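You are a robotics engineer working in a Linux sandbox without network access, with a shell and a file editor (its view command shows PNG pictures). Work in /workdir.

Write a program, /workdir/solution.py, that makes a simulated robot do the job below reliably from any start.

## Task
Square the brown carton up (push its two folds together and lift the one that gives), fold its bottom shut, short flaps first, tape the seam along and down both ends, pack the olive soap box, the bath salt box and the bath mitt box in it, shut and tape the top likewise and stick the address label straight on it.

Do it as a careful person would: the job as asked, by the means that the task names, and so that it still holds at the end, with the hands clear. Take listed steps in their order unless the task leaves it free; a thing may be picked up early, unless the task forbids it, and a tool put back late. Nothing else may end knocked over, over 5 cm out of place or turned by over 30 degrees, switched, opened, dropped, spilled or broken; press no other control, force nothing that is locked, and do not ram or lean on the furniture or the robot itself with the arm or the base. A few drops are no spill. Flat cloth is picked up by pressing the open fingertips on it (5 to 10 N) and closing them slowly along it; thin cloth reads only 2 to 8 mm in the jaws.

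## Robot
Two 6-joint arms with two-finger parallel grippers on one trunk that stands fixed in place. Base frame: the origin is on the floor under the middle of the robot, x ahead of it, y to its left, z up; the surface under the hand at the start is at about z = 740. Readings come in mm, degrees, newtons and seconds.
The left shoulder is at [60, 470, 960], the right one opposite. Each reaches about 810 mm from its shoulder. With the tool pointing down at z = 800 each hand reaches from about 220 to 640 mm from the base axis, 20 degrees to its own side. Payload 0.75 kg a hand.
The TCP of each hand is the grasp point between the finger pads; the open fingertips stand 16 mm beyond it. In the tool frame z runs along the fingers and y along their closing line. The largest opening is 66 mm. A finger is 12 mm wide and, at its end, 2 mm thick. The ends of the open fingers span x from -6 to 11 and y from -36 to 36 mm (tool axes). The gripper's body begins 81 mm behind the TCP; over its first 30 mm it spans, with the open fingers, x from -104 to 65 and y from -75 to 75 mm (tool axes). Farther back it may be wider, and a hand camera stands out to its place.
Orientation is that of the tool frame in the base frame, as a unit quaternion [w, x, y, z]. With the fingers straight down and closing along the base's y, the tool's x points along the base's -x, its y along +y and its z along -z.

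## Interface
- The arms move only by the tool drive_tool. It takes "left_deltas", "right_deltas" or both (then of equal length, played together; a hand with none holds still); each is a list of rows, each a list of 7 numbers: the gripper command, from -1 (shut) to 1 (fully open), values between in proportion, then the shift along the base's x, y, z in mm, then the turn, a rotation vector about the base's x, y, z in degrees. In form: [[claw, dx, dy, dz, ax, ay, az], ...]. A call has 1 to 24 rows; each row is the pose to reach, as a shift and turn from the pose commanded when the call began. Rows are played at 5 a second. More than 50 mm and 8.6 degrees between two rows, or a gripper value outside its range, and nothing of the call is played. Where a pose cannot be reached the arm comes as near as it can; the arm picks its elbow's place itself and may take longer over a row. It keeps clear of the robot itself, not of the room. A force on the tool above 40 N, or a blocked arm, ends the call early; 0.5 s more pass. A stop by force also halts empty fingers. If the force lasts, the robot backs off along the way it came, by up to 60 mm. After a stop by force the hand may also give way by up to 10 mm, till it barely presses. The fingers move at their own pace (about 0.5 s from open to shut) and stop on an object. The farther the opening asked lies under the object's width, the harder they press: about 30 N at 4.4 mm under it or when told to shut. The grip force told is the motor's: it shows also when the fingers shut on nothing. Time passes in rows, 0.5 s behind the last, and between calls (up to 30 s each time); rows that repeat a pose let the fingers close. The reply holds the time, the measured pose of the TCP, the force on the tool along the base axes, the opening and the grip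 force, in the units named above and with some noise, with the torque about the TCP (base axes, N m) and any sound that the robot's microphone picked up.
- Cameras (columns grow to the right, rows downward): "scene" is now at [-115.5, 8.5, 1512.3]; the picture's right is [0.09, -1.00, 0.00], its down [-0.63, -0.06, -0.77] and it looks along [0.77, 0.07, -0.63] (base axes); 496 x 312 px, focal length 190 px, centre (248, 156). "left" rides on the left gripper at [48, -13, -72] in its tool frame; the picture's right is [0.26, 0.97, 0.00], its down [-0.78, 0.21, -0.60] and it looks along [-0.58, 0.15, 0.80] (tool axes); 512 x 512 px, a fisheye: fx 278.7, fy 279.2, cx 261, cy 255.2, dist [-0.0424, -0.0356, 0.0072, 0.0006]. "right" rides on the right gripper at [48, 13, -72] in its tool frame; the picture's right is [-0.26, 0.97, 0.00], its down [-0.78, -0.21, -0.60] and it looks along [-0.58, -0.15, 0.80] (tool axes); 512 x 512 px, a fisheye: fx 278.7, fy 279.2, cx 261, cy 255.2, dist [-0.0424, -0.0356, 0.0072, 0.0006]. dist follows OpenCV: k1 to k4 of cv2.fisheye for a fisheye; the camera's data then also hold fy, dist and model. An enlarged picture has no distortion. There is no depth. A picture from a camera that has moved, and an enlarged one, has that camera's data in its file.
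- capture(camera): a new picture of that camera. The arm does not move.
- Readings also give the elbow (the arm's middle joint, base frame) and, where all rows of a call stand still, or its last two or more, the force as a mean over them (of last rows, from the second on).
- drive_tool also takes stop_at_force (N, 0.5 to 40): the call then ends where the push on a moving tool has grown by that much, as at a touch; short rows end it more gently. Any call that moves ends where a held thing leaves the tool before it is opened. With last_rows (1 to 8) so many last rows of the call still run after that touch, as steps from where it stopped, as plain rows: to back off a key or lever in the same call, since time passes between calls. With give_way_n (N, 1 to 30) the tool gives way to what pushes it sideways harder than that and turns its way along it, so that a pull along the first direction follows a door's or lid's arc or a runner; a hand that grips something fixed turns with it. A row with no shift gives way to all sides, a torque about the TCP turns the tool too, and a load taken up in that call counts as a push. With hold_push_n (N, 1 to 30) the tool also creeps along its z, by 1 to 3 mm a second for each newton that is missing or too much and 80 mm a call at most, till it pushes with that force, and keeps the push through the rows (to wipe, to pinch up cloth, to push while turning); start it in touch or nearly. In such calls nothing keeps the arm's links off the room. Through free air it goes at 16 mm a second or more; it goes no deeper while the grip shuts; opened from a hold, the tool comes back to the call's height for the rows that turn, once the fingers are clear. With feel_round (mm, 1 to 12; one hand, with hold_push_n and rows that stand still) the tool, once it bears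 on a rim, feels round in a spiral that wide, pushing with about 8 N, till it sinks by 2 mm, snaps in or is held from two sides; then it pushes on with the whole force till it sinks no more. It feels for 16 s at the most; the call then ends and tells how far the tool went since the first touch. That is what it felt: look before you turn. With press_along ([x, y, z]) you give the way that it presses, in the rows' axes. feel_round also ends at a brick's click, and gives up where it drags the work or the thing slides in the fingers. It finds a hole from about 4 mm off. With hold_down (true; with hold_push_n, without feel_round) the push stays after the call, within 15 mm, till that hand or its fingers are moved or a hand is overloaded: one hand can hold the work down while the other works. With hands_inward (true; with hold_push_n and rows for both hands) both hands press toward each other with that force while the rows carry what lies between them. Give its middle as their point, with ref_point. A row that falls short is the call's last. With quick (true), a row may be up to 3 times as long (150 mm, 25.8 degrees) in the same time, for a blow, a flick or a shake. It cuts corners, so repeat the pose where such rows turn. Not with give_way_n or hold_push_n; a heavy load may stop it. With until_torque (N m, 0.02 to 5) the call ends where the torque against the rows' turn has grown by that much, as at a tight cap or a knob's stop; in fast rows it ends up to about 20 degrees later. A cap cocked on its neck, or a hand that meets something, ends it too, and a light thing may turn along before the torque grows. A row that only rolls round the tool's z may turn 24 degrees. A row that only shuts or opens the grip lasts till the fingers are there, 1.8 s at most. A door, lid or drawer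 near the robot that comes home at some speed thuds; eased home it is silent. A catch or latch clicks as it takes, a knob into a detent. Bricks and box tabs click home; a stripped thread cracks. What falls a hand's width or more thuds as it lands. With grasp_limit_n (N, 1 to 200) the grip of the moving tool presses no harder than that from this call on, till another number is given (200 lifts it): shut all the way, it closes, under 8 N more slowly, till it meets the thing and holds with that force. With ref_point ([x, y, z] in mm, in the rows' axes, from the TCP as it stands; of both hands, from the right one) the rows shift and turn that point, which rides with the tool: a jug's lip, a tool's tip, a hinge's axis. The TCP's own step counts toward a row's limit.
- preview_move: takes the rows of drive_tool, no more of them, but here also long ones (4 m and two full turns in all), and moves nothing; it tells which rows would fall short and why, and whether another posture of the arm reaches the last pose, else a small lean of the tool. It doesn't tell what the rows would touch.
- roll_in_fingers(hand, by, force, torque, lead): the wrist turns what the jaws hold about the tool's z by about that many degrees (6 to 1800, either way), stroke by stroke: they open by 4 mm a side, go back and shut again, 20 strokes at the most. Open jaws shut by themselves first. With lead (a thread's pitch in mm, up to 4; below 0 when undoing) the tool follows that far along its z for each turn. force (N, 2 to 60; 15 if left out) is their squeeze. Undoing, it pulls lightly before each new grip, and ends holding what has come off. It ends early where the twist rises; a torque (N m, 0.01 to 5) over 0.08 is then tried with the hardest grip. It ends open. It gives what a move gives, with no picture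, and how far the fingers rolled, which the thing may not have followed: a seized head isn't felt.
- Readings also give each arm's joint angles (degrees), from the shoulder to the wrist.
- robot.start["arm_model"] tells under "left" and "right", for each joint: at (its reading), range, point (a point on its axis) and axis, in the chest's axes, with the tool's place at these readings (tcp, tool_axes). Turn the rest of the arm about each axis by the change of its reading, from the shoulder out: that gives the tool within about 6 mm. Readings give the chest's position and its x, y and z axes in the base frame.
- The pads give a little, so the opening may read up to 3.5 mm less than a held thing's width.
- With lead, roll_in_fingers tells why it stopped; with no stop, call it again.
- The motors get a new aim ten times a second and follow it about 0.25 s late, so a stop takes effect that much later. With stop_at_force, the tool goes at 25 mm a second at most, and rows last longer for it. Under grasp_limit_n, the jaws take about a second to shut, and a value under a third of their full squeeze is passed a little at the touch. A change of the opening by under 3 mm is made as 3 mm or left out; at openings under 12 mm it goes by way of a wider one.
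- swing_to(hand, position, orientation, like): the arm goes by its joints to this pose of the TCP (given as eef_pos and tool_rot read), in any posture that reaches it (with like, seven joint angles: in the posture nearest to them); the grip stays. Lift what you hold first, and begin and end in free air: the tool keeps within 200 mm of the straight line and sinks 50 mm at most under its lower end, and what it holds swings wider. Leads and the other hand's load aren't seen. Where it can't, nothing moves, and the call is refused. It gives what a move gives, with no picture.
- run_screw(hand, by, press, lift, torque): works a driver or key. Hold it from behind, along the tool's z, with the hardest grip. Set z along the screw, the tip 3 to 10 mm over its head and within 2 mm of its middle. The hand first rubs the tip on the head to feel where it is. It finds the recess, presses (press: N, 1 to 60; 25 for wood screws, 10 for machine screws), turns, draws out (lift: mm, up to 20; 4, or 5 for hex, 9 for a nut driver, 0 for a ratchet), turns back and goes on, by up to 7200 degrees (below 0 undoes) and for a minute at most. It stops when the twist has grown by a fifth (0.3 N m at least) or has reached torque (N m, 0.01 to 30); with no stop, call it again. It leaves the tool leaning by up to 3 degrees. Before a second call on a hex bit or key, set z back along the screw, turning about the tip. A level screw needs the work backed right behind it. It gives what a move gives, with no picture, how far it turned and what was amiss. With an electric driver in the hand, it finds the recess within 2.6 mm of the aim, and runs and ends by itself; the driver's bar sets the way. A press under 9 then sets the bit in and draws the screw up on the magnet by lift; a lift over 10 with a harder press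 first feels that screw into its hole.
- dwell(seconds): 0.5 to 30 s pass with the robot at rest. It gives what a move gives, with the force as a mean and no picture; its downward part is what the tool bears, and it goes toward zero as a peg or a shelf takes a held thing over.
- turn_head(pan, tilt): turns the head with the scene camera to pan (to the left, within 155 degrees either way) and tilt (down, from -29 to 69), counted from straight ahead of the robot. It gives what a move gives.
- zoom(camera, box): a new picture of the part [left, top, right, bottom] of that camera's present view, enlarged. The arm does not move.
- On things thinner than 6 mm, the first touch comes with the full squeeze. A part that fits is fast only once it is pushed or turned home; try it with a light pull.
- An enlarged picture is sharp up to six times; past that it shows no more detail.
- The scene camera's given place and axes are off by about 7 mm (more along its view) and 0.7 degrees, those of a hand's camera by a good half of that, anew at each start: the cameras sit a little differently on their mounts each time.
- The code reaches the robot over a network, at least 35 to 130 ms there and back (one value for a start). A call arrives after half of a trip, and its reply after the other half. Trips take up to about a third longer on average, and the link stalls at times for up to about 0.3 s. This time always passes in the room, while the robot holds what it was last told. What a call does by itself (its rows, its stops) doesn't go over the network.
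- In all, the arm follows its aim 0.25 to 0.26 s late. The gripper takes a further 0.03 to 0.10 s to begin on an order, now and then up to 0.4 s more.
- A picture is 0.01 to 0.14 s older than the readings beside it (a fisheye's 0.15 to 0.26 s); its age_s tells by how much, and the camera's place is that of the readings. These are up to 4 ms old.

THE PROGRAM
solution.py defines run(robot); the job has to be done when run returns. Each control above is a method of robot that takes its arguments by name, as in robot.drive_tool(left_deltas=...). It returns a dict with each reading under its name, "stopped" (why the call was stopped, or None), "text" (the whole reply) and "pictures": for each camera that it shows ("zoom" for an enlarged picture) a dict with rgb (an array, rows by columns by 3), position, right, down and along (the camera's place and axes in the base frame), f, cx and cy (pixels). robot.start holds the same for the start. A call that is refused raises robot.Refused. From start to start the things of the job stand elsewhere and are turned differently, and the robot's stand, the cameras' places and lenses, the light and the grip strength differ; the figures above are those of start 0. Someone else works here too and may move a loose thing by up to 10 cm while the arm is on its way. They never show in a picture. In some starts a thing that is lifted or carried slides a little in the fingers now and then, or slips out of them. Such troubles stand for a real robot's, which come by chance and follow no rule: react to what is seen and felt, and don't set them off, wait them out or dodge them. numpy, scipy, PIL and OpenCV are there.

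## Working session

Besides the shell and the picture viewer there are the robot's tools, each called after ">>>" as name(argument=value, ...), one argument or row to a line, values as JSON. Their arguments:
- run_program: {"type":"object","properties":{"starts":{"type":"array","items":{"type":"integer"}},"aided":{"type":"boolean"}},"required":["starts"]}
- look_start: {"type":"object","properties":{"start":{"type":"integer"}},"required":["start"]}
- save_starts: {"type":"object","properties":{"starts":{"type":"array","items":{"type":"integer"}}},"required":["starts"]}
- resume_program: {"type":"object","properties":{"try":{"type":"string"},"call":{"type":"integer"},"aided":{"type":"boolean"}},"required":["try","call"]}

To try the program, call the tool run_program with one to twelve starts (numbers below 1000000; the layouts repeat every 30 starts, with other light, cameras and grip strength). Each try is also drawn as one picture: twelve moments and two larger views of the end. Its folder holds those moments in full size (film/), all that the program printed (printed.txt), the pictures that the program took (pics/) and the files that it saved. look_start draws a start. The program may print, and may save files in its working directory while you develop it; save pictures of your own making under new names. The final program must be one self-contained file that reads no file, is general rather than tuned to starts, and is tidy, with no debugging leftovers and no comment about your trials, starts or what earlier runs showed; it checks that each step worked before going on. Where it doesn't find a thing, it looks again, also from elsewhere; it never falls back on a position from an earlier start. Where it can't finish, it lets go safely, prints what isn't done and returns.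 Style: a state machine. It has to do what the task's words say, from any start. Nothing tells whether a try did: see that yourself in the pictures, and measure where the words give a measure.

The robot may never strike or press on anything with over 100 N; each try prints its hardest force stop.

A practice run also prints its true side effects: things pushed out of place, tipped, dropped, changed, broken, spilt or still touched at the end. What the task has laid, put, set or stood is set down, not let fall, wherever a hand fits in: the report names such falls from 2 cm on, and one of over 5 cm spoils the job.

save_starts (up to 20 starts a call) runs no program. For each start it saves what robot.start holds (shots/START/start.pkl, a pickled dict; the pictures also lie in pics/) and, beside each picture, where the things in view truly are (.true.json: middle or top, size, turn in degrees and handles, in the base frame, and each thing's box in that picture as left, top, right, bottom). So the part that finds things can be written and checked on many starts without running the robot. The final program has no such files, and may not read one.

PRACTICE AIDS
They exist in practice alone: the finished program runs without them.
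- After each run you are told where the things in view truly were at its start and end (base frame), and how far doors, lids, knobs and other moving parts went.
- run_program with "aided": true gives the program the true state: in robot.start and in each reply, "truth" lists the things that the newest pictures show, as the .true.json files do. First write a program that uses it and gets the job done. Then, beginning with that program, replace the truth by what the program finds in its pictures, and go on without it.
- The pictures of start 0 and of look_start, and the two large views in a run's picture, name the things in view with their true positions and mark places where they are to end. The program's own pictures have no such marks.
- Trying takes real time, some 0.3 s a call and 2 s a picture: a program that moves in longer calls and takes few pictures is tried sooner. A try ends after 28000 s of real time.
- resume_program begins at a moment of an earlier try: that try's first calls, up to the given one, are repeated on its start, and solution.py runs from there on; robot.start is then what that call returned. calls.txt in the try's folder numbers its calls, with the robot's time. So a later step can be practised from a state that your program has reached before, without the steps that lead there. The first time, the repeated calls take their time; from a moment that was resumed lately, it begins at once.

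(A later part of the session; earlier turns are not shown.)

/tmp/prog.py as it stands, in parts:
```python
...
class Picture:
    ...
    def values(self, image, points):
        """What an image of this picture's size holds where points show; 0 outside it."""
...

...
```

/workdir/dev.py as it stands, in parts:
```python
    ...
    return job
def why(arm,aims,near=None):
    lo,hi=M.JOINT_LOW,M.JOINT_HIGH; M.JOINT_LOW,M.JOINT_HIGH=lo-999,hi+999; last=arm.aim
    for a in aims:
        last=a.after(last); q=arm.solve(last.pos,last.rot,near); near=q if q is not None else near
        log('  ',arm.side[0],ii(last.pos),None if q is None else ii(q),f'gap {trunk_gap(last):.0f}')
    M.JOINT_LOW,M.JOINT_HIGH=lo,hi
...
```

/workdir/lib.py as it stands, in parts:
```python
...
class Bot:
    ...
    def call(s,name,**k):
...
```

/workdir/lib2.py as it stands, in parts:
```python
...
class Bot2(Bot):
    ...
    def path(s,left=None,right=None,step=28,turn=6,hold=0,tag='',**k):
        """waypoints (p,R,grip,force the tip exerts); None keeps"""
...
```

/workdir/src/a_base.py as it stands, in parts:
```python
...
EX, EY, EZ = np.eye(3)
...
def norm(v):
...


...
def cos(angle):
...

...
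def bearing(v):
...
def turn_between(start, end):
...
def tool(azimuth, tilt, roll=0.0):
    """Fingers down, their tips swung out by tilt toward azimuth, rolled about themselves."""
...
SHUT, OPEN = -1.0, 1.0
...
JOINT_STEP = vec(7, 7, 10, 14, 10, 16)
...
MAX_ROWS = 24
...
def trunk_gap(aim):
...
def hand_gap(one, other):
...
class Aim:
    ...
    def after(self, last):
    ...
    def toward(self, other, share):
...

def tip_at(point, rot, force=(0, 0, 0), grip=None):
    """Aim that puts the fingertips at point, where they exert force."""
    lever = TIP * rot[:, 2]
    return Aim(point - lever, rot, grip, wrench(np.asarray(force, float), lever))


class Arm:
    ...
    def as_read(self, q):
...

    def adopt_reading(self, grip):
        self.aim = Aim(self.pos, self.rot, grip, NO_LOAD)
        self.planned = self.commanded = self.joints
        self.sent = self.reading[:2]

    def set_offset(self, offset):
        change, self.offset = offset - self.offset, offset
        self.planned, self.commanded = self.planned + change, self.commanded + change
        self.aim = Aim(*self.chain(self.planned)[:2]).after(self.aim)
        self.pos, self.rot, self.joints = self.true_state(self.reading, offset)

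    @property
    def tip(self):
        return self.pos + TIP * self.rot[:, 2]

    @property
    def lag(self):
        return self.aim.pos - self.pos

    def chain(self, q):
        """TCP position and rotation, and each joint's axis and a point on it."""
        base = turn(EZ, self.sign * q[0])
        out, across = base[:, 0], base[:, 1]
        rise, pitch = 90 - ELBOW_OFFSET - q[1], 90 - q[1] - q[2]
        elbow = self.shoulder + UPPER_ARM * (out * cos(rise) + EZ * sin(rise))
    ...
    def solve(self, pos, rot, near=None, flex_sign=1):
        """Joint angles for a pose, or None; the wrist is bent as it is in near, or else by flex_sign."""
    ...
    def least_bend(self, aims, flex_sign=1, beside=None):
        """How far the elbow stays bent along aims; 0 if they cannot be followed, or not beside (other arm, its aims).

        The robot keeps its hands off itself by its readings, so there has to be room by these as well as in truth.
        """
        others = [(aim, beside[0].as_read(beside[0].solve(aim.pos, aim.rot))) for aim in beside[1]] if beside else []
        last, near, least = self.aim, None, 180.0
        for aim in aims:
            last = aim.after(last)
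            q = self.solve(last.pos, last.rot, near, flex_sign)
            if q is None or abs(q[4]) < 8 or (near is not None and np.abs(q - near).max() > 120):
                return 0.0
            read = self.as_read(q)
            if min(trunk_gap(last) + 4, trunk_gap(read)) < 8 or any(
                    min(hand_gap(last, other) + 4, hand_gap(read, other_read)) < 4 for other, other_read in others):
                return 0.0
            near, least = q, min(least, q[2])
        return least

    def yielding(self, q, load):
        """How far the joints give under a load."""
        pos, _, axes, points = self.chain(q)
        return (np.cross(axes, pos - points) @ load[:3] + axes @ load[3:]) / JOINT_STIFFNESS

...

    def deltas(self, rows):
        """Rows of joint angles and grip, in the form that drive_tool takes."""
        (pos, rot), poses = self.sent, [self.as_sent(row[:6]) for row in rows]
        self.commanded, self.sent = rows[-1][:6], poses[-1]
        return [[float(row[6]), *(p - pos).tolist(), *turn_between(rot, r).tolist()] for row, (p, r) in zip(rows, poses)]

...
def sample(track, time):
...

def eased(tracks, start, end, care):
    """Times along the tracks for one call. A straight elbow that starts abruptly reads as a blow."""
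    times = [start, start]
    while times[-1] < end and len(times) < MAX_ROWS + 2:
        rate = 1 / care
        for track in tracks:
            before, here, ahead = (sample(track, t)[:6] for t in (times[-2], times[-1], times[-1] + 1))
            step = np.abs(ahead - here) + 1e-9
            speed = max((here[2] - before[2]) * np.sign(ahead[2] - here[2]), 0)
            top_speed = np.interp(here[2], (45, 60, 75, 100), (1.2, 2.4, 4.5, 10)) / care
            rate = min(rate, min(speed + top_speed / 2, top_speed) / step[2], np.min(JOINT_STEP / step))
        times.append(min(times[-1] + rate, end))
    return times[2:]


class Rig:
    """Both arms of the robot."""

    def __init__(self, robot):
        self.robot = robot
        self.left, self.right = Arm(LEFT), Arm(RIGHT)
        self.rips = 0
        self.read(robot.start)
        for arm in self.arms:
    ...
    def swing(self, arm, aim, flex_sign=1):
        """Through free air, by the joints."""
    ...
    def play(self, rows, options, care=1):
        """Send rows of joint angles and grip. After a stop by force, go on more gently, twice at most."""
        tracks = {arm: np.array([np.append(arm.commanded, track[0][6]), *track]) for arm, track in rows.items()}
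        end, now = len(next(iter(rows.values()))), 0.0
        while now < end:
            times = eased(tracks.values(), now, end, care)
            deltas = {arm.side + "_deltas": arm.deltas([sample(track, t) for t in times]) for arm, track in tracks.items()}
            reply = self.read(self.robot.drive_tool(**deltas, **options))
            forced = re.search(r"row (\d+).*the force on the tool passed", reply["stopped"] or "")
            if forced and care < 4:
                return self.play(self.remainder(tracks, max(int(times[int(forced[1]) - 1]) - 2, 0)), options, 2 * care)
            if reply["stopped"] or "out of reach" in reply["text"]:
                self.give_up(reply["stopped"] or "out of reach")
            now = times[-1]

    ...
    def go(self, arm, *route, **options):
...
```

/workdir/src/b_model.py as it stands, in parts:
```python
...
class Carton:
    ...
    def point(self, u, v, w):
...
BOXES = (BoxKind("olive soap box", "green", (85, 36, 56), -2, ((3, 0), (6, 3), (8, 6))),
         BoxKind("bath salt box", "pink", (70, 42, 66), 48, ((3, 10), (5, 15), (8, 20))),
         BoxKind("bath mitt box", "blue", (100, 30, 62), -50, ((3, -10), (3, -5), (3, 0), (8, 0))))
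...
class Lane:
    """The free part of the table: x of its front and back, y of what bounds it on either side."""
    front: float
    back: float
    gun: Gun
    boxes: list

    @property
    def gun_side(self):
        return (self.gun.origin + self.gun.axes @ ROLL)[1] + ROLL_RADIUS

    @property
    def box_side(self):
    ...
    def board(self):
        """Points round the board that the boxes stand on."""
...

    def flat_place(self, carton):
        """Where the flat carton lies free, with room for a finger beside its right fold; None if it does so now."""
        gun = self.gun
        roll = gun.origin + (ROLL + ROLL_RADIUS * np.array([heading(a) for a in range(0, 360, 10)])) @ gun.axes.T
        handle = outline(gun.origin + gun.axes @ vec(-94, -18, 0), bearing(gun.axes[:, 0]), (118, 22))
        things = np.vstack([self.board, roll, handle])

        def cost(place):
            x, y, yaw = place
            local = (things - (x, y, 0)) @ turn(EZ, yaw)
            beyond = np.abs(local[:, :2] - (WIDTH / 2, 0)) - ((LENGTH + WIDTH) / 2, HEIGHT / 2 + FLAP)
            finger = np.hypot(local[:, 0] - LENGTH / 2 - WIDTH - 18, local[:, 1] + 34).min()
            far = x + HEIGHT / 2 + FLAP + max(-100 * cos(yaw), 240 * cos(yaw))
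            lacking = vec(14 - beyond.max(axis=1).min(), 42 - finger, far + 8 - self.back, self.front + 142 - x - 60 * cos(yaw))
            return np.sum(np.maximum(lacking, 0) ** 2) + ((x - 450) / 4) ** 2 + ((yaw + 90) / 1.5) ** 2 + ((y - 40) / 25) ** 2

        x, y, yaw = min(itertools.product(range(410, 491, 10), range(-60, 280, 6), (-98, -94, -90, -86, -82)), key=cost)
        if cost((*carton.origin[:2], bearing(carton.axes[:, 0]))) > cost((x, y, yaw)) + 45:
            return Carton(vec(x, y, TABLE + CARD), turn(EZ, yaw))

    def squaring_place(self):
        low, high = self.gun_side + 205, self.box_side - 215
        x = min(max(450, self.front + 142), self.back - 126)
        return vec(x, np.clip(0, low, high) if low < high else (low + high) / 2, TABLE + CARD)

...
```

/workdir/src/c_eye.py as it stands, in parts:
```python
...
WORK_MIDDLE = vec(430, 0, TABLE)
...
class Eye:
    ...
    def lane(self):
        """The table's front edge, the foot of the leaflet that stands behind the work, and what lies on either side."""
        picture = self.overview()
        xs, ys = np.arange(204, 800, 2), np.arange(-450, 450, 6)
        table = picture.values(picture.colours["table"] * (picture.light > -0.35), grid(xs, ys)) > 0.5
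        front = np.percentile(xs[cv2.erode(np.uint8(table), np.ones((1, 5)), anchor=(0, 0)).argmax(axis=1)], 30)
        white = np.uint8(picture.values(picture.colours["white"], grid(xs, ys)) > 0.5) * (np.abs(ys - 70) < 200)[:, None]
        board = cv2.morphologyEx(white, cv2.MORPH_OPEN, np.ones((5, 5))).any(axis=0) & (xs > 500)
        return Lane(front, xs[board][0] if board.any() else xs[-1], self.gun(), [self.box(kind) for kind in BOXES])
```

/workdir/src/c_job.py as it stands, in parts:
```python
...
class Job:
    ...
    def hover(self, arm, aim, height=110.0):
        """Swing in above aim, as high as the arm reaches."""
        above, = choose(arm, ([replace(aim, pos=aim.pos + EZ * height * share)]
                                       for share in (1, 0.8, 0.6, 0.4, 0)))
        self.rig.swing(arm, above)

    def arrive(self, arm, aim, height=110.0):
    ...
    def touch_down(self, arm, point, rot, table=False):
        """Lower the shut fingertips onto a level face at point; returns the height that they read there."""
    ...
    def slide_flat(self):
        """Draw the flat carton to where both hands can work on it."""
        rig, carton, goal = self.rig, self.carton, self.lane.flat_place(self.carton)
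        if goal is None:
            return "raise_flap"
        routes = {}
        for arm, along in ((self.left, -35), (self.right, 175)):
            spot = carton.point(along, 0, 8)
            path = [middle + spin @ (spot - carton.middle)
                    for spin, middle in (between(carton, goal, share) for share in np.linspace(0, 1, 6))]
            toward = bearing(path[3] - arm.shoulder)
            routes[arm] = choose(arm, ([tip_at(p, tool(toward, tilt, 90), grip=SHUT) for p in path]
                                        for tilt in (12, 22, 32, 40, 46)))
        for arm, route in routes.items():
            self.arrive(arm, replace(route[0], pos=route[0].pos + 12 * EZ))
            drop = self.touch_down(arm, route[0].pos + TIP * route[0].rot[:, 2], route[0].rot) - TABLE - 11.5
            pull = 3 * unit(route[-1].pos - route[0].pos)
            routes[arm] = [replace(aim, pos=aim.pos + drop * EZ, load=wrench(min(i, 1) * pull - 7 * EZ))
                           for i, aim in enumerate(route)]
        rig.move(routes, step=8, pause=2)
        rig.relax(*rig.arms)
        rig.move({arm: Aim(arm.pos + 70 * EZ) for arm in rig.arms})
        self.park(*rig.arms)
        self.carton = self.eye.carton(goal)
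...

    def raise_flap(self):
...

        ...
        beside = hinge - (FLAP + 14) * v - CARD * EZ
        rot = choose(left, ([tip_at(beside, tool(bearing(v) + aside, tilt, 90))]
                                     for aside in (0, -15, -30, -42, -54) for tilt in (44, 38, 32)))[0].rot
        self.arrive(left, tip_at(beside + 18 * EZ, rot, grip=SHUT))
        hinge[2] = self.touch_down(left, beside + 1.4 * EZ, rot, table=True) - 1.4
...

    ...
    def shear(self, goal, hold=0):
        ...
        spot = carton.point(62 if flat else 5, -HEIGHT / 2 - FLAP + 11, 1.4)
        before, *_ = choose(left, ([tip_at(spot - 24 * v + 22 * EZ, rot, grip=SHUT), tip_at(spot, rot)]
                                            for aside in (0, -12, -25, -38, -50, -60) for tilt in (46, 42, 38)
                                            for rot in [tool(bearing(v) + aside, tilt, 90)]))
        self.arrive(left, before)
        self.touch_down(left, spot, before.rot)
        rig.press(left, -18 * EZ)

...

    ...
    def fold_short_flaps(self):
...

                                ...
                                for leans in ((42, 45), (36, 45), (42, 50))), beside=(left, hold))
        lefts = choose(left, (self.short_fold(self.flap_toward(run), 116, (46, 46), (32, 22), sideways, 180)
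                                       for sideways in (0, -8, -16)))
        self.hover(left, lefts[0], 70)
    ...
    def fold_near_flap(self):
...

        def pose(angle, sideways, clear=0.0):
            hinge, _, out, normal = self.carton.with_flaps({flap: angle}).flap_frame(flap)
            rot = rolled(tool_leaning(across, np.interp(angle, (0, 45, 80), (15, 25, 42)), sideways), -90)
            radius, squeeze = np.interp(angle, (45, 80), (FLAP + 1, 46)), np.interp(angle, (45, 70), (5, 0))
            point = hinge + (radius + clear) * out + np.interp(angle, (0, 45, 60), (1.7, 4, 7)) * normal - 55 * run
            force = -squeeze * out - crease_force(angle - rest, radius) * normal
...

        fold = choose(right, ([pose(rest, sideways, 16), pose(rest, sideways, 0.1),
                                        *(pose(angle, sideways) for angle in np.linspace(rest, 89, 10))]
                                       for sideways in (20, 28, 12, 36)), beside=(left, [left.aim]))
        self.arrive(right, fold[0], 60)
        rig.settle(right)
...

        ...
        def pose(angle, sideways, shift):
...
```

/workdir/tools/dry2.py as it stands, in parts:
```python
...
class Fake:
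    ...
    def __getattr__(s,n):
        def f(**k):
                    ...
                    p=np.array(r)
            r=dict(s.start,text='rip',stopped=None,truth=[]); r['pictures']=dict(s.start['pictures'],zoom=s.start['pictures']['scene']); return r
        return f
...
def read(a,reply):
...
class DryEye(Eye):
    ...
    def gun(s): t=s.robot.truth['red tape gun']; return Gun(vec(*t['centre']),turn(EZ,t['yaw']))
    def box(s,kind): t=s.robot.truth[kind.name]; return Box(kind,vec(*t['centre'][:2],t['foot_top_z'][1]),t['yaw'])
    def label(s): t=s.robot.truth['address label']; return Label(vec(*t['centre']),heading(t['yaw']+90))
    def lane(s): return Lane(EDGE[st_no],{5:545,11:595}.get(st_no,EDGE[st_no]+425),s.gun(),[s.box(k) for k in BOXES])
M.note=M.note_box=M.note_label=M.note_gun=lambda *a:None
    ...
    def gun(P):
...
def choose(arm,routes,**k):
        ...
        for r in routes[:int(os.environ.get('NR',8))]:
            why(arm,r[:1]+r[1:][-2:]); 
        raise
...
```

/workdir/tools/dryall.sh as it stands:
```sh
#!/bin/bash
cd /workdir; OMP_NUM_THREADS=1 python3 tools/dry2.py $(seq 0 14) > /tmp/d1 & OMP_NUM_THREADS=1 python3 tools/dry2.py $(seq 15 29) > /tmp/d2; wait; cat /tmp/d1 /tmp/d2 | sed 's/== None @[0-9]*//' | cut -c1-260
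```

```bash
cd /workdir && python3 - <<'E'
s=open('src/c_job.py').read()
s=s.replace("""        rot = choose(left, ([tip_at(beside, tool(bearing(v) + aside, tilt, 90))]
                                     for aside in (0, -15, -30, -42, -54) for tilt in (44, 38, 32)))[0].rot
""","""        rot = choose(left, ([tip_at(beside, tool(bearing(v) + aside, tilt, roll))]
                            for aside in (0, -15, -30, -42, -54) for tilt in (44, 38, 32) for roll in (90, -90)))[0].rot
""")
s=s.replace("""                                            for aside in (0, -12, -25, -38, -50, -60) for tilt in (46, 42, 38)
                                            for rot in [tool(bearing(v) + aside, tilt, 90)]))
""","""                                   for aside in (0, -12, -25, -38, -50, -60) for tilt in (46, 42, 38) for roll in (90, -90)
                                   for rot in [tool(bearing(v) + aside, tilt, roll)]))
""")
s=s.replace("""        def pose(angle, sideways, clear=0.0):
            hinge""","""        def pose(angle, sideways, aside, clear=0.0):
            hinge""")
s=s.replace("(1.7, 4, 7)) * normal - 55 * run","(1.7, 4, 7)) * normal - aside * run")
s=s.replace("""        fold = choose(right, ([pose(rest, sideways, 16), pose(rest, sideways, 0.1),
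                                        *(pose(angle, sideways) for angle in np.linspace(rest, 89, 10))]
                                       for sideways in (20, 28, 12, 36)), beside=(left, [left.aim]))
""","""        fold = choose(right, ([pose(rest, sideways, aside, 16), pose(rest, sideways, aside, 0.1),
                               *(pose(angle, sideways, aside) for angle in np.linspace(rest, 89, 10))]
                              for aside in (55, 65, 75, 85) for sideways in (20, 28, 12, 36)), beside=(left, [left.aim]))
""")
open('src/c_job.py','w').write(s)
s=open('dev.py').read()
s=s.replace("def why(arm,aims,near=None):","def why(arm,aims,near=None,beside=None):")
s=s.replace("f'gap {trunk_gap(last):.0f}')","f'gap {trunk_gap(last):.0f}',q is not None and f'{trunk_gap(arm.as_read(q)):.0f}',q is not None and beside and [(round(hand_gap(last,o)),round(hand_gap(arm.as_read(q),beside[0].as_read(beside[0].solve(o.pos,o.rot))))) for o in beside[1]])")
open('dev.py','w').write(s)
s=open('tools/dry2.py').read()
s=s.replace("why(arm,r[:1]+r[1:][-2:]); ","why(arm,r[:1]+r[1:][-2:],beside=k.get('beside'))")
s=s.replace("r=dict(s.start,text='rip',","r=dict(s.start,text='',")
open('tools/dry2.py','w').write(s)
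E
OFF=1 timeout 560 tools/dryall.sh | sed 's/ [a-z_]* gap[4-7];//g'
```

```text
0   raise_flap r>table6;      fold_short_flaps r>gun8;   
1   ROW TOO LONG right_deltas [ -1.  -25.9   6.3  26.3   6.1   6.3   2.7];
2 == open_carton @50  Trouble('the left arm cannot reach [309. -15. 861.]') ['step:1121', 'open_carton:1290', 'shear:1248', 'arrive:1137', 'go:412', 'move:379', 'advance:81', 'advance:281'];
3     ROW TOO LONG right_deltas [ -1.  -24.9   1.4  27.5   5.2   6.9   3. ];
4   fold_short_flaps r>gun8;
5 == raise_flap @35  slide_flat C>leaf4;  slide_flat C>leaf4;  ROW TOO LONG left_deltas [  0.    0.1   0.2  -1.5   6.2  -9.5 -14. ];  ROW TOO LONG left_deltas [  0.    0.1   0.2  -1.6   6.6 -10.1 -14.8];  ROW TOO LONG left_deltas [  0.    0.1   0.2  -1.7   7. 
6     take_gun gap1;  return_gun gap1;  take_gun gap1;  ROW TOO LONG right_deltas [ -1.  -26.    4.1  27.4   6.1   6.4   2.6];  return_gun gap1; 
7   take_gun r>carton10;  fold_short_flaps r>gun8;  ROW TOO LONG right_deltas [ -1.  -26.6   4.4  27.4   6.2   6.4   2.4];
8 == open_carton @50  Trouble('the left arm cannot reach [320. -49. 861.]') ['step:1121', 'open_carton:1290', 'shear:1248', 'arrive:1137', 'go:412', 'move:379', 'advance:81', 'advance:281'];
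9 
10   open_carton r>gun10;    fold_short_flaps r>gun8;   
11 == raise_flap @35  Trouble('the left arm cannot reach [299.   5. 853.]') ['step:1121', 'raise_flap:1219', 'arrive:1137', 'go:412', 'move:379', 'advance:81', 'advance:281'];
12   ROW TOO LONG right_deltas [ -1.  -25.9   3.5  27.3   5.8   6.6   2.6];
13     ROW TOO LONG right_deltas [ -1.  -25.9   5.1  27.4   6.3   6.2   2.5]; 
14 == square @77  open_carton r>gun9;  Trouble('the left arm cannot reach [309.  27. 840.]') ['step:1121', 'square:1334', 'shear:1283', 'move:379', 'advance:81', 'advance:281'];
15   ROW TOO LONG right_deltas [ -1.  -25.6   2.1  27.6   5.5   6.8   2.8]; 
16 
17     pack l>salt9;
18 == raise_flap @35  Trouble('the left arm cannot reach [310.  62. 854.]') ['step:1121', 'raise_flap:1219', 'arrive:1137', 'go:412', 'move:379', 'advance:81', 'advance:281'];
19   ROW TOO LONG right_deltas [ -1.  -25.8   4.5  27.1   6.2   6.3   2.6]; 
20 == raise_flap @35  Trouble('the left arm cannot reach [362. -12. 812.]') ['step:1121', 'raise_flap:1231', 'go:412', 'move:379', 'advance:81', 'advance:281'];
21      tape_last_end r52;  fold_short_flaps r>gun8; 
22 == raise_flap @35  ROW TOO LONG left_deltas [  0.    0.1   0.1  -1.4   6.   -7.4 -12.1];  ROW TOO LONG left_deltas [  0.    0.1   0.2  -1.5   7.2  -8.8 -14.4];  ROW TOO LONG left_deltas [  0.    0.1   0.2  -1.6   7.6  -9.3 -15.3];  ROW TOO LONG left_deltas 
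23 == raise_flap @35  Trouble('the left arm cannot reach [357.  48. 811.]') ['step:1121', 'raise_flap:1231', 'go:412', 'move:379', 'advance:81', 'advance:281'];
24     take_gun r52;  tape_last_end r51;  cut_tape r52;  pack l>salt8;  fold_short_flaps r>gun0;
25 == open_carton @50  Trouble('the left arm cannot reach [309. -57. 818.]') ['step:1121', 'open_carton:1290', 'shear:1283', 'move:379', 'advance:81', 'advance:281'];
26 == raise_flap @35  Trouble('the left arm cannot reach [311.  37. 826.]') ['step:1121', 'raise_flap:1219', 'arrive:1137', 'go:412', 'move:379', 'advance:81', 'advance:281'];
27     take_gun r52;  tape_first_end r55;  tape_last_end r51;  cut_tape r52;  fold_short_flaps r>gun0;
28 == raise_flap @35  Trouble('the left arm cannot reach [309.  53. 853.]') ['step:1121', 'raise_flap:1219', 'arrive:1137', 'go:412', 'move:379', 'advance:81', 'advance:281'];
29 == raise_flap @35  Trouble('the left arm cannot reach [296.  87. 853.]') ['step:1121', 'raise_flap:1219', 'arrive:1137', 'go:412', 'move:379', 'advance:81', 'advance:281'];
```

```bash
cd /workdir && python3 - <<'E'
s=open('src/a_base.py').read()
old=s[s.index("        others = [(aim, beside[0]"):s.index("    def yielding(")]
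new='''        others = [(aim, beside[0].as_read(beside[0].solve(aim.pos, aim.rot))) for aim in beside[1]] if beside else []
        near, least = None, 180.0
        for aim in filled_in(aims, self.aim):
            q = self.solve(aim.pos, aim.rot, near, flex_sign)
            if q is None or (near is not None and np.abs(q - near).max() > 60):
                return 0.0
            read, angles = self.as_read(q), q - self.offset
            if min(abs(q[4]), abs(angles[4])) < 10 or max(abs(angles[[3, 5]])) > 165:
                return 0.0
            if min(trunk_gap(aim) + 4, trunk_gap(read)) < 6 or any(
                    min(hand_gap(aim, other) + 8, hand_gap(read, other_read)) < 4 for other, other_read in others):
                return 0.0
            near, least = q, min(least, q[2])
        return least

'''
s=s.replace(old,new)
s=s.replace('''def tip_at(point''','''def filled_in(aims, last):
    """The aims, with more between those that lie far apart."""
    for i, aim in enumerate(aims):
        aim = aim.after(last)
        count = math.ceil(max(norm(aim.pos - last.pos) / 50, norm(turn_between(last.rot, aim.rot)) / 15)) if i else 1
        yield from (last.toward(aim, j / count) for j in range(1, count))
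        yield (last := aim)


def tip_at(point''')
old=s[s.index("def eased("):s.index("class Rig:")]
new='''def eased(tracks, start, end, care):
    """Times along the arms' tracks for one call. A straight elbow that starts abruptly reads as a blow."""
    times = [start, start]
    while times[-1] < end and len(times) < MAX_ROWS + 2:
        rate = 1 / care
        for arm, track in tracks.items():
            before, here, ahead = (sample(track, t)[:6] for t in (times[-2], times[-1], times[-1] + 1))
            step = np.abs(ahead - here) + 1e-9
            speed = max((here[2] - before[2]) * np.sign(ahead[2] - here[2]), 0)
            top_speed = np.interp(here[2], (45, 60, 75, 100), (1.2, 2.4, 4.5, 10)) / care
            rate = min(rate, min(speed + top_speed / 2, top_speed) / step[2], np.min(JOINT_STEP / step))
        while not all(arm.is_one_row(*(sample(track, t)[:6] for t in (times[-1], times[-1] + rate))) for arm, track in tracks.items()):
            rate *= 0.7
        times.append(min(times[-1] + rate, end))
    return times[2:]


'''
s=s.replace(old,new)
s=s.replace("eased(tracks.values(), now","eased(tracks, now")
s=s.replace('''    def deltas(self, rows):''','''    def is_one_row(self, start, end):
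        start, end = self.as_read(start), self.as_read(end)
        return norm(end.pos - start.pos) < 45 and norm(turn_between(start.rot, end.rot)) < 7.8

    def deltas(self, rows):''')
open('src/a_base.py','w').write(s)

s=open('src/c_job.py').read()
s=s.replace("""        above, = choose(arm, ([replace(aim, pos=aim.pos + EZ * height * share)]
                                       for share in (1, 0.8, 0.6, 0.4, 0)))
""","""        above, _ = choose(arm, ([replace(aim, pos=aim.pos + EZ * height * share), aim] for share in (1, 0.8, 0.6, 0.4, 0)))
""")
old=s[s.index("        rot = choose(left, ([tip_at(beside, tool"):s.index("        self.arrive(left, tip_at(beside + 18")]
new="""        rot = choose(left, ([tip_at(point, tool(bearing(v) + aside, tilt, roll)) for point in (beside, beside + 90 * EZ, hinge + FLAP * EZ)]
                            for roll in (90, -90) for aside in (0, -15, -30, -42, -54) for tilt in (44, 38, 32)))[0].rot
"""
s=s.replace(old,new)
old=s[s.index("        before, *_ = choose(left, ([tip_at(spot - 24"):s.index("        self.arrive(left, before)\n        self.touch_down(left, spot")]
new="""        _, before, _ = choose(left, ([tip_at(spot - 24 * v + 90 * EZ, rot), tip_at(spot - 24 * v + 22 * EZ, rot, grip=SHUT), tip_at(spot, rot)]
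                                     for roll in (90, -90) for aside in (0, -12, -25, -38, -50, -60) for tilt in (46, 42, 38)
                                     for rot in [tool(bearing(v) + aside, tilt, roll)]))
"""
s=s.replace(old,new)
open('src/c_job.py','w').write(s)
E
OFF=1 timeout 570 tools/dryall.sh | sed 's/ [a-z_]* gap[2-7];//g'
```

```text
0   slide_flat r47;  raise_flap r>table6;      fold_short_flaps r>gun8;   
1 
2 
3    
4   fold_short_flaps r>gun8;
5 == raise_flap @35  slide_flat C>leaf4;  slide_flat C>leaf4;  Trouble("the work is out of the left arm's reach") ['step:1137', 'raise_flap:1232', 'choose:104', 'choose:1110'];
6     take_gun gap1;  return_gun gap1;  take_gun gap1;  return_gun gap1; 
7 == fold_short_flaps @271  take_gun r>carton10;  Trouble("the work is out of the left arm's reach") ['step:1137', 'fold_short_flaps:1403', 'choose:104', 'choose:1110'];
8   take_gun G>feed4;  return_gun G>feed4;  turn_over l>mitt4;  take_gun G>feed4;  return_gun G>feed4;  press_label l46;
9  
10   open_carton r>gun10;    fold_short_flaps r>gun8;   
11    open_carton r>gun10;  turn_over l>mitt4;
12 == fold_short_flaps @271    Trouble("the work is out of the left arm's reach") ['step:1137', 'fold_short_flaps:1403', 'choose:104', 'choose:1110'];
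13    
14   open_carton r>gun9; 
15  
16  
17     pack l>salt9;
18   return_gun r>carton8;  fold_short_flaps r>gun8; 
19 == fold_short_flaps @271  Trouble("the work is out of the left arm's reach") ['step:1137', 'fold_short_flaps:1403', 'choose:104', 'choose:1110'];
20 
21 == fold_short_flaps @271     tape_last_end r52;  Trouble("the work is out of the left arm's reach") ['step:1137', 'fold_short_flaps:1403', 'choose:104', 'choose:1110'];
22 == raise_flap @35  Trouble("the work is out of the left arm's reach") ['step:1137', 'raise_flap:1232', 'choose:104', 'choose:1110'];
23 == fold_short_flaps @271  Trouble("the work is out of the left arm's reach") ['step:1137', 'fold_short_flaps:1403', 'choose:104', 'choose:1110'];
24     take_gun r52;  tape_last_end r51;  cut_tape r52;  pack l>salt8;  fold_short_flaps r>gun0;
25   press_label l41;
26 == raise_flap @35  Trouble("the work is out of the left arm's reach") ['step:1137', 'raise_flap:1232', 'choose:104', 'choose:1110'];
27     take_gun r52;  tape_first_end r55;  tape_last_end r51;  cut_tape r52;  fold_short_flaps r>gun0;
28 == raise_flap @35  Trouble("the work is out of the left arm's reach") ['step:1137', 'raise_flap:1232', 'choose:104', 'choose:1110'];
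29 == raise_flap @35  Trouble("the work is out of the left arm's reach") ['step:1137', 'raise_flap:1232', 'choose:104', 'choose:1110'];
```

```bash
cd /workdir && sed -i 's/why(arm,r\[:1\]+r\[1:\]\[-2:\],beside/why(arm,r[:1]+r[1:][-int(os.environ.get("NL",2)):],beside/' tools/dry2.py; OFF=1 V=1 NR=6 python3 tools/dry2.py 7 | tail -20; OFF=1 V=1 NR=30 python3 tools/dry2.py 28 | tail -92 | paste - - - | cut -c1-200 | awk 'NR>15 || NR<4'
```

```text
== turn_over @172
== draw_near @184
== pack @193
tip [348.7   8.4 845. ] [ 57.  44.  61.   3.  74. -62.]
== pack @220
tip [392.6 -15.5 845. ] [ 57.  47.  56.  -2.  67. -61.]
== pack @245
tip [306.5  31.3 845. ] [ 58.  42.  65.   8.  81. -62.]
== fold_short_flaps @271
offset [ 0.   0.1 -0.1 -2.7 -0.6 -2.7]
   l (245,84,891) (76,11,117,-42,40,173) gap 52 50 None
   l (309,57,845) (65,25,102,-23,39,148) gap 55 51 None
   l (307,58,835) (65,26,102,-24,38,150) gap 48 44 None
   l (246,86,891) (72,8,122,-40,29,170) gap 51 50 None
   l (310,59,845) (61,22,106,-14,30,138) gap 59 55 None
   l (308,60,835) (62,23,107,-15,28,140) gap 51 48 None
   l (247,88,890) (68,6,126,-36,17,163) gap 50 49 None
   l (311,61,845) (58,21,111,3,22,120) gap 62 59 None
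   l (309,62,835) (58,22,111,3,20,120) gap 55 52 None
!! Trouble("the work is out of the left arm's reach") ['step:1137', 'fold_short_flaps:1403', 'choose:104', 'choose:1110']
offset [-1.7  0.  -0.1 -1.6  0.4  2.5]	   l (307,48,752) (76,45,97,-65,48,36) gap -8 -17 None	   l (307,48,842) (76,32,98,-57,53,23) gap 18 5 None
   l (391,48,825) (66,38,91,-59,48,16) gap 92 77 None	   l (308,48,753) (74,43,96,-57,45,27) gap 9 -5 None	   l (308,48,843) (74,31,97,-49,51,15) gap 27 15 None
   l (392,48,826) (64,38,88,-49,47,6) gap 98 83 None	   l (310,48,754) (71,42,95,-48,42,18) gap 15 0 None	   l (310,48,844) (71,31,95,-40,51,6) gap 37 25 None
   l (397,55,827) (51,30,101,6,18,-99) gap 113 103 None	   l (307,48,752) (76,44,99,-66,47,-143) gap -8 -17 None	   l (307,48,842) (76,32,100,-58,53,-156) gap 18 5 None
   l (391,48,825) (65,38,92,-60,47,-163) gap 92 77 None	   l (308,48,753) (73,42,98,-58,44,-151) gap 9 -5 None	   l (308,48,843) (73,30,98,-50,51,-164) gap 27 15 None
   l (392,48,826) (63,37,90,-50,46,-173) gap 98 83 None	   l (310,48,754) (71,41,97,-49,42,-162) gap 15 0 None	   l (310,48,844) (71,30,97,-41,50,-173) gap 37 25 None
   l (394,48,827) (61,37,87,-40,47,177) gap 105 90 None	   l (307,51,752) (73,40,108,-84,36,-139) gap -5 -13 None	   l (307,51,842) (73,27,109,-68,40,-158) gap 22 10 None
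   l (391,51,825) (62,33,101,-70,33,-165) gap 96 82 None	   l (308,51,753) (71,39,106,-72,33,-152) gap 12 1 None	   l (308,51,843) (71,26,107,-56,38,-171) gap 30 19 None
   l (392,51,826) (61,33,98,-54,33,179) gap 102 88 None	   l (310,50,754) (69,38,104,-57,31,-167) gap 19 5 None	   l (310,50,844) (69,26,104,-43,39,176) gap 39 28 None
   l (394,50,827) (59,33,94,-40,35,164) gap 109 95 None	   l (308,54,752) (69,37,115,-108,28,-129) gap 5 -4 None	   l (308,54,842) (69,23,116,-82,26,-158) gap 30 19 None
   l (392,54,825) (58,30,107,-84,19,-166) gap 106 93 None	   l (309,53,753) (68,36,113,-91,22,-147) gap 21 11 None	   l (309,53,843) (68,23,113,-61,25,-180) gap 38 27 None
   l (393,53,826) (57,30,103,-55,20,165) gap 111 99 None	   l (311,52,754) (66,36,109,-66,20,-173) gap 28 15 None	   l (311,52,844) (66,23,109,-42,28,160) gap 46 36 None
   l (395,52,827) (56,31,99,-33,25,143) gap 117 105 None	   l (310,55,752) (65,36,119,-135,23,-115) gap 18 8 None	   l (310,55,842) (65,21,120,-99,16,-153) gap 40 30 None
   l (394,55,825) (54,29,110,-104,8,-157) gap 117 106 None	   l (311,55,753) (64,35,116,-116,15,-136) gap 32 23 None	   l (311,55,843) (64,21,116,-62,15,169) gap 47 37 None
   l (395,55,826) (53,29,105,-41,11,140) gap 122 111 None	   l (312,54,754) (63,35,112,-74,11,-179) gap 38 27 None	   l (312,54,844) (63,21,111,-34,20,140) gap 55 45 None
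   l (396,54,827) (53,30,100,-18,19,116) gap 127 116 None	   l (311,57,752) (60,36,120,-168,20,-97) gap 34 25 None	   l (311,57,842) (60,20,122,-144,7,-122) gap 54 44 None
   l (395,57,825) (49,29,110,130,4,-44) gap 131 122 None	   l (312,56,753) (60,34,117,-159,10,-106) gap 46 37 None	   l (312,56,843) (60,20,117,143,-6,-48) gap 60 50 None
   l (396,56,826) (50,29,106,-160,-8,-113) gap 135 124 None	   l (313,55,754) (59,34,113,-71,3,166) gap 51 40 None	   l (313,55,844) (59,21,113,-11,15,105) gap 66 57 None
   l (397,55,827) (50,30,101,7,18,79) gap 140 130 None	!! Trouble("the work is out of the left arm's reach") ['step:1137', 'raise_flap:1232', 'choose:104', 'choose:1110']	
```

```bash
cd /workdir && cat tools/maps.py && python3 tools/maps.py 5 11 29 22; ls -t v | head -3
```

```text
import sys; sys.path.insert(0,'/workdir'); sys.path.insert(0,'/workdir/tools')
from vis import *
import json,glob,cv2,numpy as np
from builtins import print
out=[]
for s in map(int,sys.argv[1:]):
    f=sorted(glob.glob(f'/workdir/shots/{s}/pics/*scene.png'))[0]; p=load(f)
    d=json.load(open(f.replace('.png','.true.json'))); d=d if isinstance(d,list) else d['things']
    X,Y=np.meshgrid(np.arange(950,100,-3.),np.arange(800,-800,-3.),indexing='ij')
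    uv=proj(p,np.stack([X,Y,X*0+740],-1)).astype(np.float32)
    im=cv2.remap(p['rgb'],uv[...,0],uv[...,1],cv2.INTER_CUBIC)[...,::-1].copy()
    px=lambda q:(int((800-q[1])/3),int((950-q[0])/3))
    for x in (200,400,600): cv2.line(im,px((x,800)),px((x,760)),(0,255,255),1)
    for t in d:
        if 'size' in t and 'centre' in t:
            a=hd(t['yaw']); b=hd(t['yaw']+90); c=V(*t['centre']); L,W=t['size'][:2]
            if t['name']=='brown carton': c=c+70*a; L,W=340,236
            cv2.polylines(im,[np.array([px(c+i*a*L/2+j*b*W/2) for i,j in((1,1),(1,-1),(-1,-1),(-1,1))])],True,(0,255,0),1)
    for y in (470,-470): cv2.circle(im,px((60,y)),200,(255,128,0),1)
    cv2.putText(im,str(s),(5,20),0,0.7,(0,255,255),2); out.append(im)
while len(out)%3: out.append(out[0]*0)
cv2.imwrite('/workdir/v/a.png',np.vstack([np.hstack(out[i:i+3]) for i in range(0,len(out),3)]))
a.png
b.png
```

View /workdir/v/a.png

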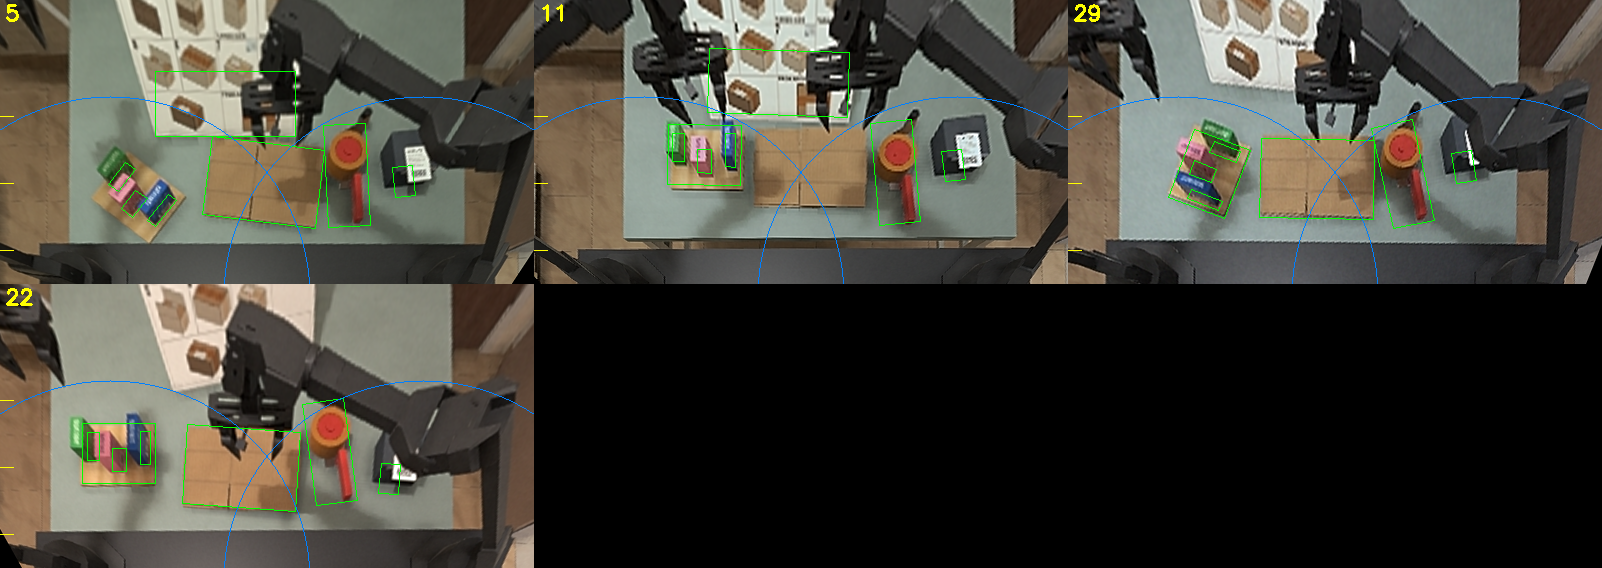

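```bash
cd /workdir && python3 - <<'E'
s=open('src/a_base.py').read()
s=s.replace("max(abs(angles[[3, 5]])) > 165","max(abs(angles[[3, 5]])) > 167")
s=s.replace('''    def adopt_reading(self''','''    def read_short(self, point):
        """How much nearer to the trunk the robot believes the hand to be than it is, at point."""
        return max(-self.offset[0] * math.radians(1) * abs(point[1] - self.shoulder[1]), 0)

    def adopt_reading(self''')
open('src/a_base.py','w').write(s)
s=open('src/b_model.py').read()
s=s.replace('''    """The free part of the table: x of its front and back, y of what bounds it on either side."""
    front: float
    back: float
''','''    """The free part of the table: x of its front and back, the trunk's extra due, and what bounds it on either side."""
    front: float
    back: float
    margin: float
''')
s=s.replace("""far + 8 - self.back, self.front + 142 - x - 60 * cos(yaw))
            return np.sum(np.maximum(lacking, 0) ** 2) + ((x - 450) / 4) ** 2""","""far + 8 - self.back, self.nearest - x - 60 * cos(yaw))
            return np.sum(np.maximum(lacking, 0) ** 2 * (1, 1, 6, 1)) + ((x - self.nearest) / 4) ** 2""")
s=s.replace('''    def flat_place(self, carton):''','''    @property
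    def nearest(self):
        """Least x of a lying carton's middle that leaves room for a hand in front of it."""
        return max(self.front + 142, 450 + self.margin)

    def flat_place(self, carton):''')
s=s.replace("x = min(max(450, self.front + 142), self.back - 126)","x = min(self.nearest, self.back - 124)")
s=s.replace("range(410, 491, 10)","range(410, 496, 6)")
open('src/b_model.py','w').write(s)
s=open('src/c_eye.py').read()
s=s.replace("return Lane(front, xs[board][0] if board.any() else xs[-1], self.gun(), [self.box(kind) for kind in BOXES])",
"return Lane(front, xs[board][0] if board.any() else xs[-1], self.rig.left.read_short(WORK_MIDDLE), self.gun(),\n                    [self.box(kind) for kind in BOXES])")
open('src/c_eye.py','w').write(s)
s=open('src/c_job.py').read()
s=s.replace("""                                       for sideways in (0, -8, -16)))""","""                              for sideways in (0, -8, -16, -22, -28)))""")
open('src/c_job.py','w').write(s)
s=open('tools/dry2.py').read()
s=s.replace("EDGE[st_no]+425),s.gun()","EDGE[st_no]+425),s.rig.left.read_short(WORK_MIDDLE),s.gun()")
open('tools/dry2.py','w').write(s)
E
cat > solution.py <<'E'
import sys; sys.path.insert(0,'/workdir')
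from dev import *
def run(robot): go(robot)
E
OFF=1 timeout 570 tools/dryall.sh | sed 's/ [a-z_]* gap[2-7];//g'
```

```text
0   slide_flat r47;  raise_flap r>table6;     fold_short_flaps r>gun8;   
1 
2 == raise_flap @35  Trouble("the work is out of the left arm's reach") ['step:1148', 'raise_flap:1245', 'arrive:1162', 'hover:1158', 'choose:104', 'choose:1121'];
3   
4   fold_short_flaps r>gun8;
5 == raise_flap @35  slide_flat C>leaf-4;  slide_flat C>leaf-4;  Trouble("the work is out of the left arm's reach") ['step:1148', 'raise_flap:1243', 'choose:104', 'choose:1121'];
6    take_gun gap1;  return_gun gap1;  take_gun gap1;  return_gun gap1; 
7   take_gun r>carton10;  fold_short_flaps r>gun8;
8   take_gun G>feed4;  return_gun G>feed4;  turn_over l>mitt4;  take_gun G>feed4;  return_gun G>feed4;  press_label l46;
9  
10   raise_flap r>table6;    fold_short_flaps r>gun8;   
11   turn_over l>mitt4;
12  
13   
14   open_carton r>gun8; 
15  
16  
17    pack l>salt9;
18   return_gun r>carton8;  fold_short_flaps r>gun8; 
19  
20 
21 == fold_short_flaps @271  open_carton r>gun9;   tape_last_end r52;  Trouble("the work is out of the left arm's reach") ['step:1148', 'fold_short_flaps:1414', 'choose:104', 'choose:1121'];
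22 == fold_short_flaps @271  Trouble("the work is out of the left arm's reach") ['step:1148', 'fold_short_flaps:1414', 'choose:104', 'choose:1121'];
23 == fold_short_flaps @271  Trouble("the work is out of the left arm's reach") ['step:1148', 'fold_short_flaps:1414', 'choose:104', 'choose:1121'];
24    take_gun r52;  tape_last_end r51;  cut_tape r52;  pack l>salt8;  fold_short_flaps r>gun0;
25   press_label l41;
26 
27    take_gun r52;  tape_first_end r55;  tape_last_end r51;  cut_tape r52;  fold_short_flaps r>gun0;
28 
29  
```

```bash
cd /workdir && OFF=1 V=1 NR=6 NL=2 python3 tools/dry2.py 22 | tail -18;  OFF=1 V=1 NR=6 python3 tools/dry2.py 2 | tail -12; OFF=1 V=1 NR=6 python3 tools/dry2.py 5 | tail -24|head -8
```

```text
== fold_short_flaps @271
offset [-2.  -0.4 -0.4 -1.9  1.9 -4.3]
   l (245,84,891) (76,11,117,-42,40,173) gap 52 46 None
   l (309,57,845) (65,25,102,-23,39,148) gap 55 39 None
   l (307,58,835) (65,26,102,-24,38,150) gap 48 31 None
   l (246,86,891) (72,8,122,-40,29,170) gap 51 46 None
   l (310,59,845) (61,22,106,-14,30,138) gap 59 44 None
   l (308,60,835) (62,23,107,-15,28,140) gap 51 36 None
   l (247,88,890) (68,6,126,-36,17,163) gap 50 46 None
   l (311,61,845) (58,21,111,3,22,120) gap 62 49 None
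   l (309,62,835) (58,22,111,3,20,120) gap 55 42 None
   l (248,89,890) (65,5,129,-21,9,146) gap 48 44 None
   l (312,63,845) (55,20,113,24,18,97) gap 64 53 None
   l (310,64,835) (55,21,114,27,17,94) gap 57 46 None
   l (248,91,889) (61,4,132,61,5,61) gap 46 42 None
   l (313,64,845) (52,20,115,50,19,69) gap 66 55 None
   l (311,65,835) (52,21,116,55,18,65) gap 60 49 None
!! Trouble("the work is out of the left arm's reach") ['step:1148', 'fold_short_flaps:1414', 'choose:104', 'choose:1121']
offset [ 0.3 -0.2 -0.1 -7.3  2.3  3.1]
   l (312,-18,882) (73,38,73,-35,64,-2) gap 66 55 None
   l (312,-18,772) (73,49,76,-40,53,7) gap 17 6 None
   l (312,-18,860) (73,40,74,-35,61,0) gap 49 37 None
   l (312,-18,772) (73,49,76,-40,53,7) gap 17 6 None
   l (312,-18,838) (73,42,75,-36,59,2) gap 34 22 None
   l (312,-18,772) (73,49,76,-40,53,7) gap 17 6 None
   l (312,-18,816) (73,44,76,-38,57,4) gap 24 11 None
   l (312,-18,772) (73,49,76,-40,53,7) gap 17 6 None
   l (312,-18,772) (73,49,76,-40,53,7) gap 17 6 None
   l (312,-18,772) (73,49,76,-40,53,7) gap 17 6 None
!! Trouble("the work is out of the left arm's reach") ['step:1148', 'raise_flap:1245', 'arrive:1162', 'hover:1158', 'choose:104', 'choose:1121']
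== slide_flat @35
   near C>leaf -4 tip (428,202,740) pt (546,202,740)
!! slide_flat C>leaf-4
== raise_flap @35
offset [-1.1 -0.4 -0.1  1.3  1.5  0.3]
   l (285,42,752) (79,45,97,-64,50,37) gap -20 -25 None
   l (285,42,842) (79,33,98,-56,55,25) gap 1 -6 None
   l (369,42,825) (68,38,91,-59,49,18) gap 70 62 None
```

```bash
cd /workdir && python3 - <<'E'
s=open('src/c_job.py').read()
s=s.replace("""        above, _ = choose(arm, ([replace(aim, pos=aim.pos + EZ * height * share), aim] for share in (1, 0.8, 0.6, 0.4, 0)))
        self.rig.swing(arm, above)
""","""        options = [replace(aim, pos=aim.pos + EZ * height * share) for share in (1, 0.8, 0.6, 0.4, 0.2)]
        self.rig.swing(arm, max(options, key=lambda above: min(arm.least_bend([above, aim]), EASY_BEND)))
""")
s=s.replace("""(46, 46), (32, 22), sideways, 180)
                              for sideways in (0, -8, -16, -22, -28)))""","""(46, 46), (32, 22), sideways, roll)
                              for roll in (180, 195, 210) for sideways in (0, -8, -16)))""")
s=s.replace('''        if goal is None:
            return "raise_flap"
''','''        self.slides = getattr(self, "slides", 0) + 1
        if goal is None or self.slides > 3:
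            return "raise_flap"
''')
open('src/c_job.py','w').write(s)
E
OFF=1 python3 tools/dry2.py 22 2 21 | sed 's/ [a-z_]* gap[2-7];//g'
```

```text
22 == press_label @349  fold_short_flaps r>gun8;   Trouble("the work is out of the left arm's reach") ['step:1148', 'press_label:1782', 'choose:104', 'choose:1121'];
2 == None @363
21 == None @363  open_carton r>gun9;   tape_last_end r52;  fold_short_flaps r>gun8; 
```

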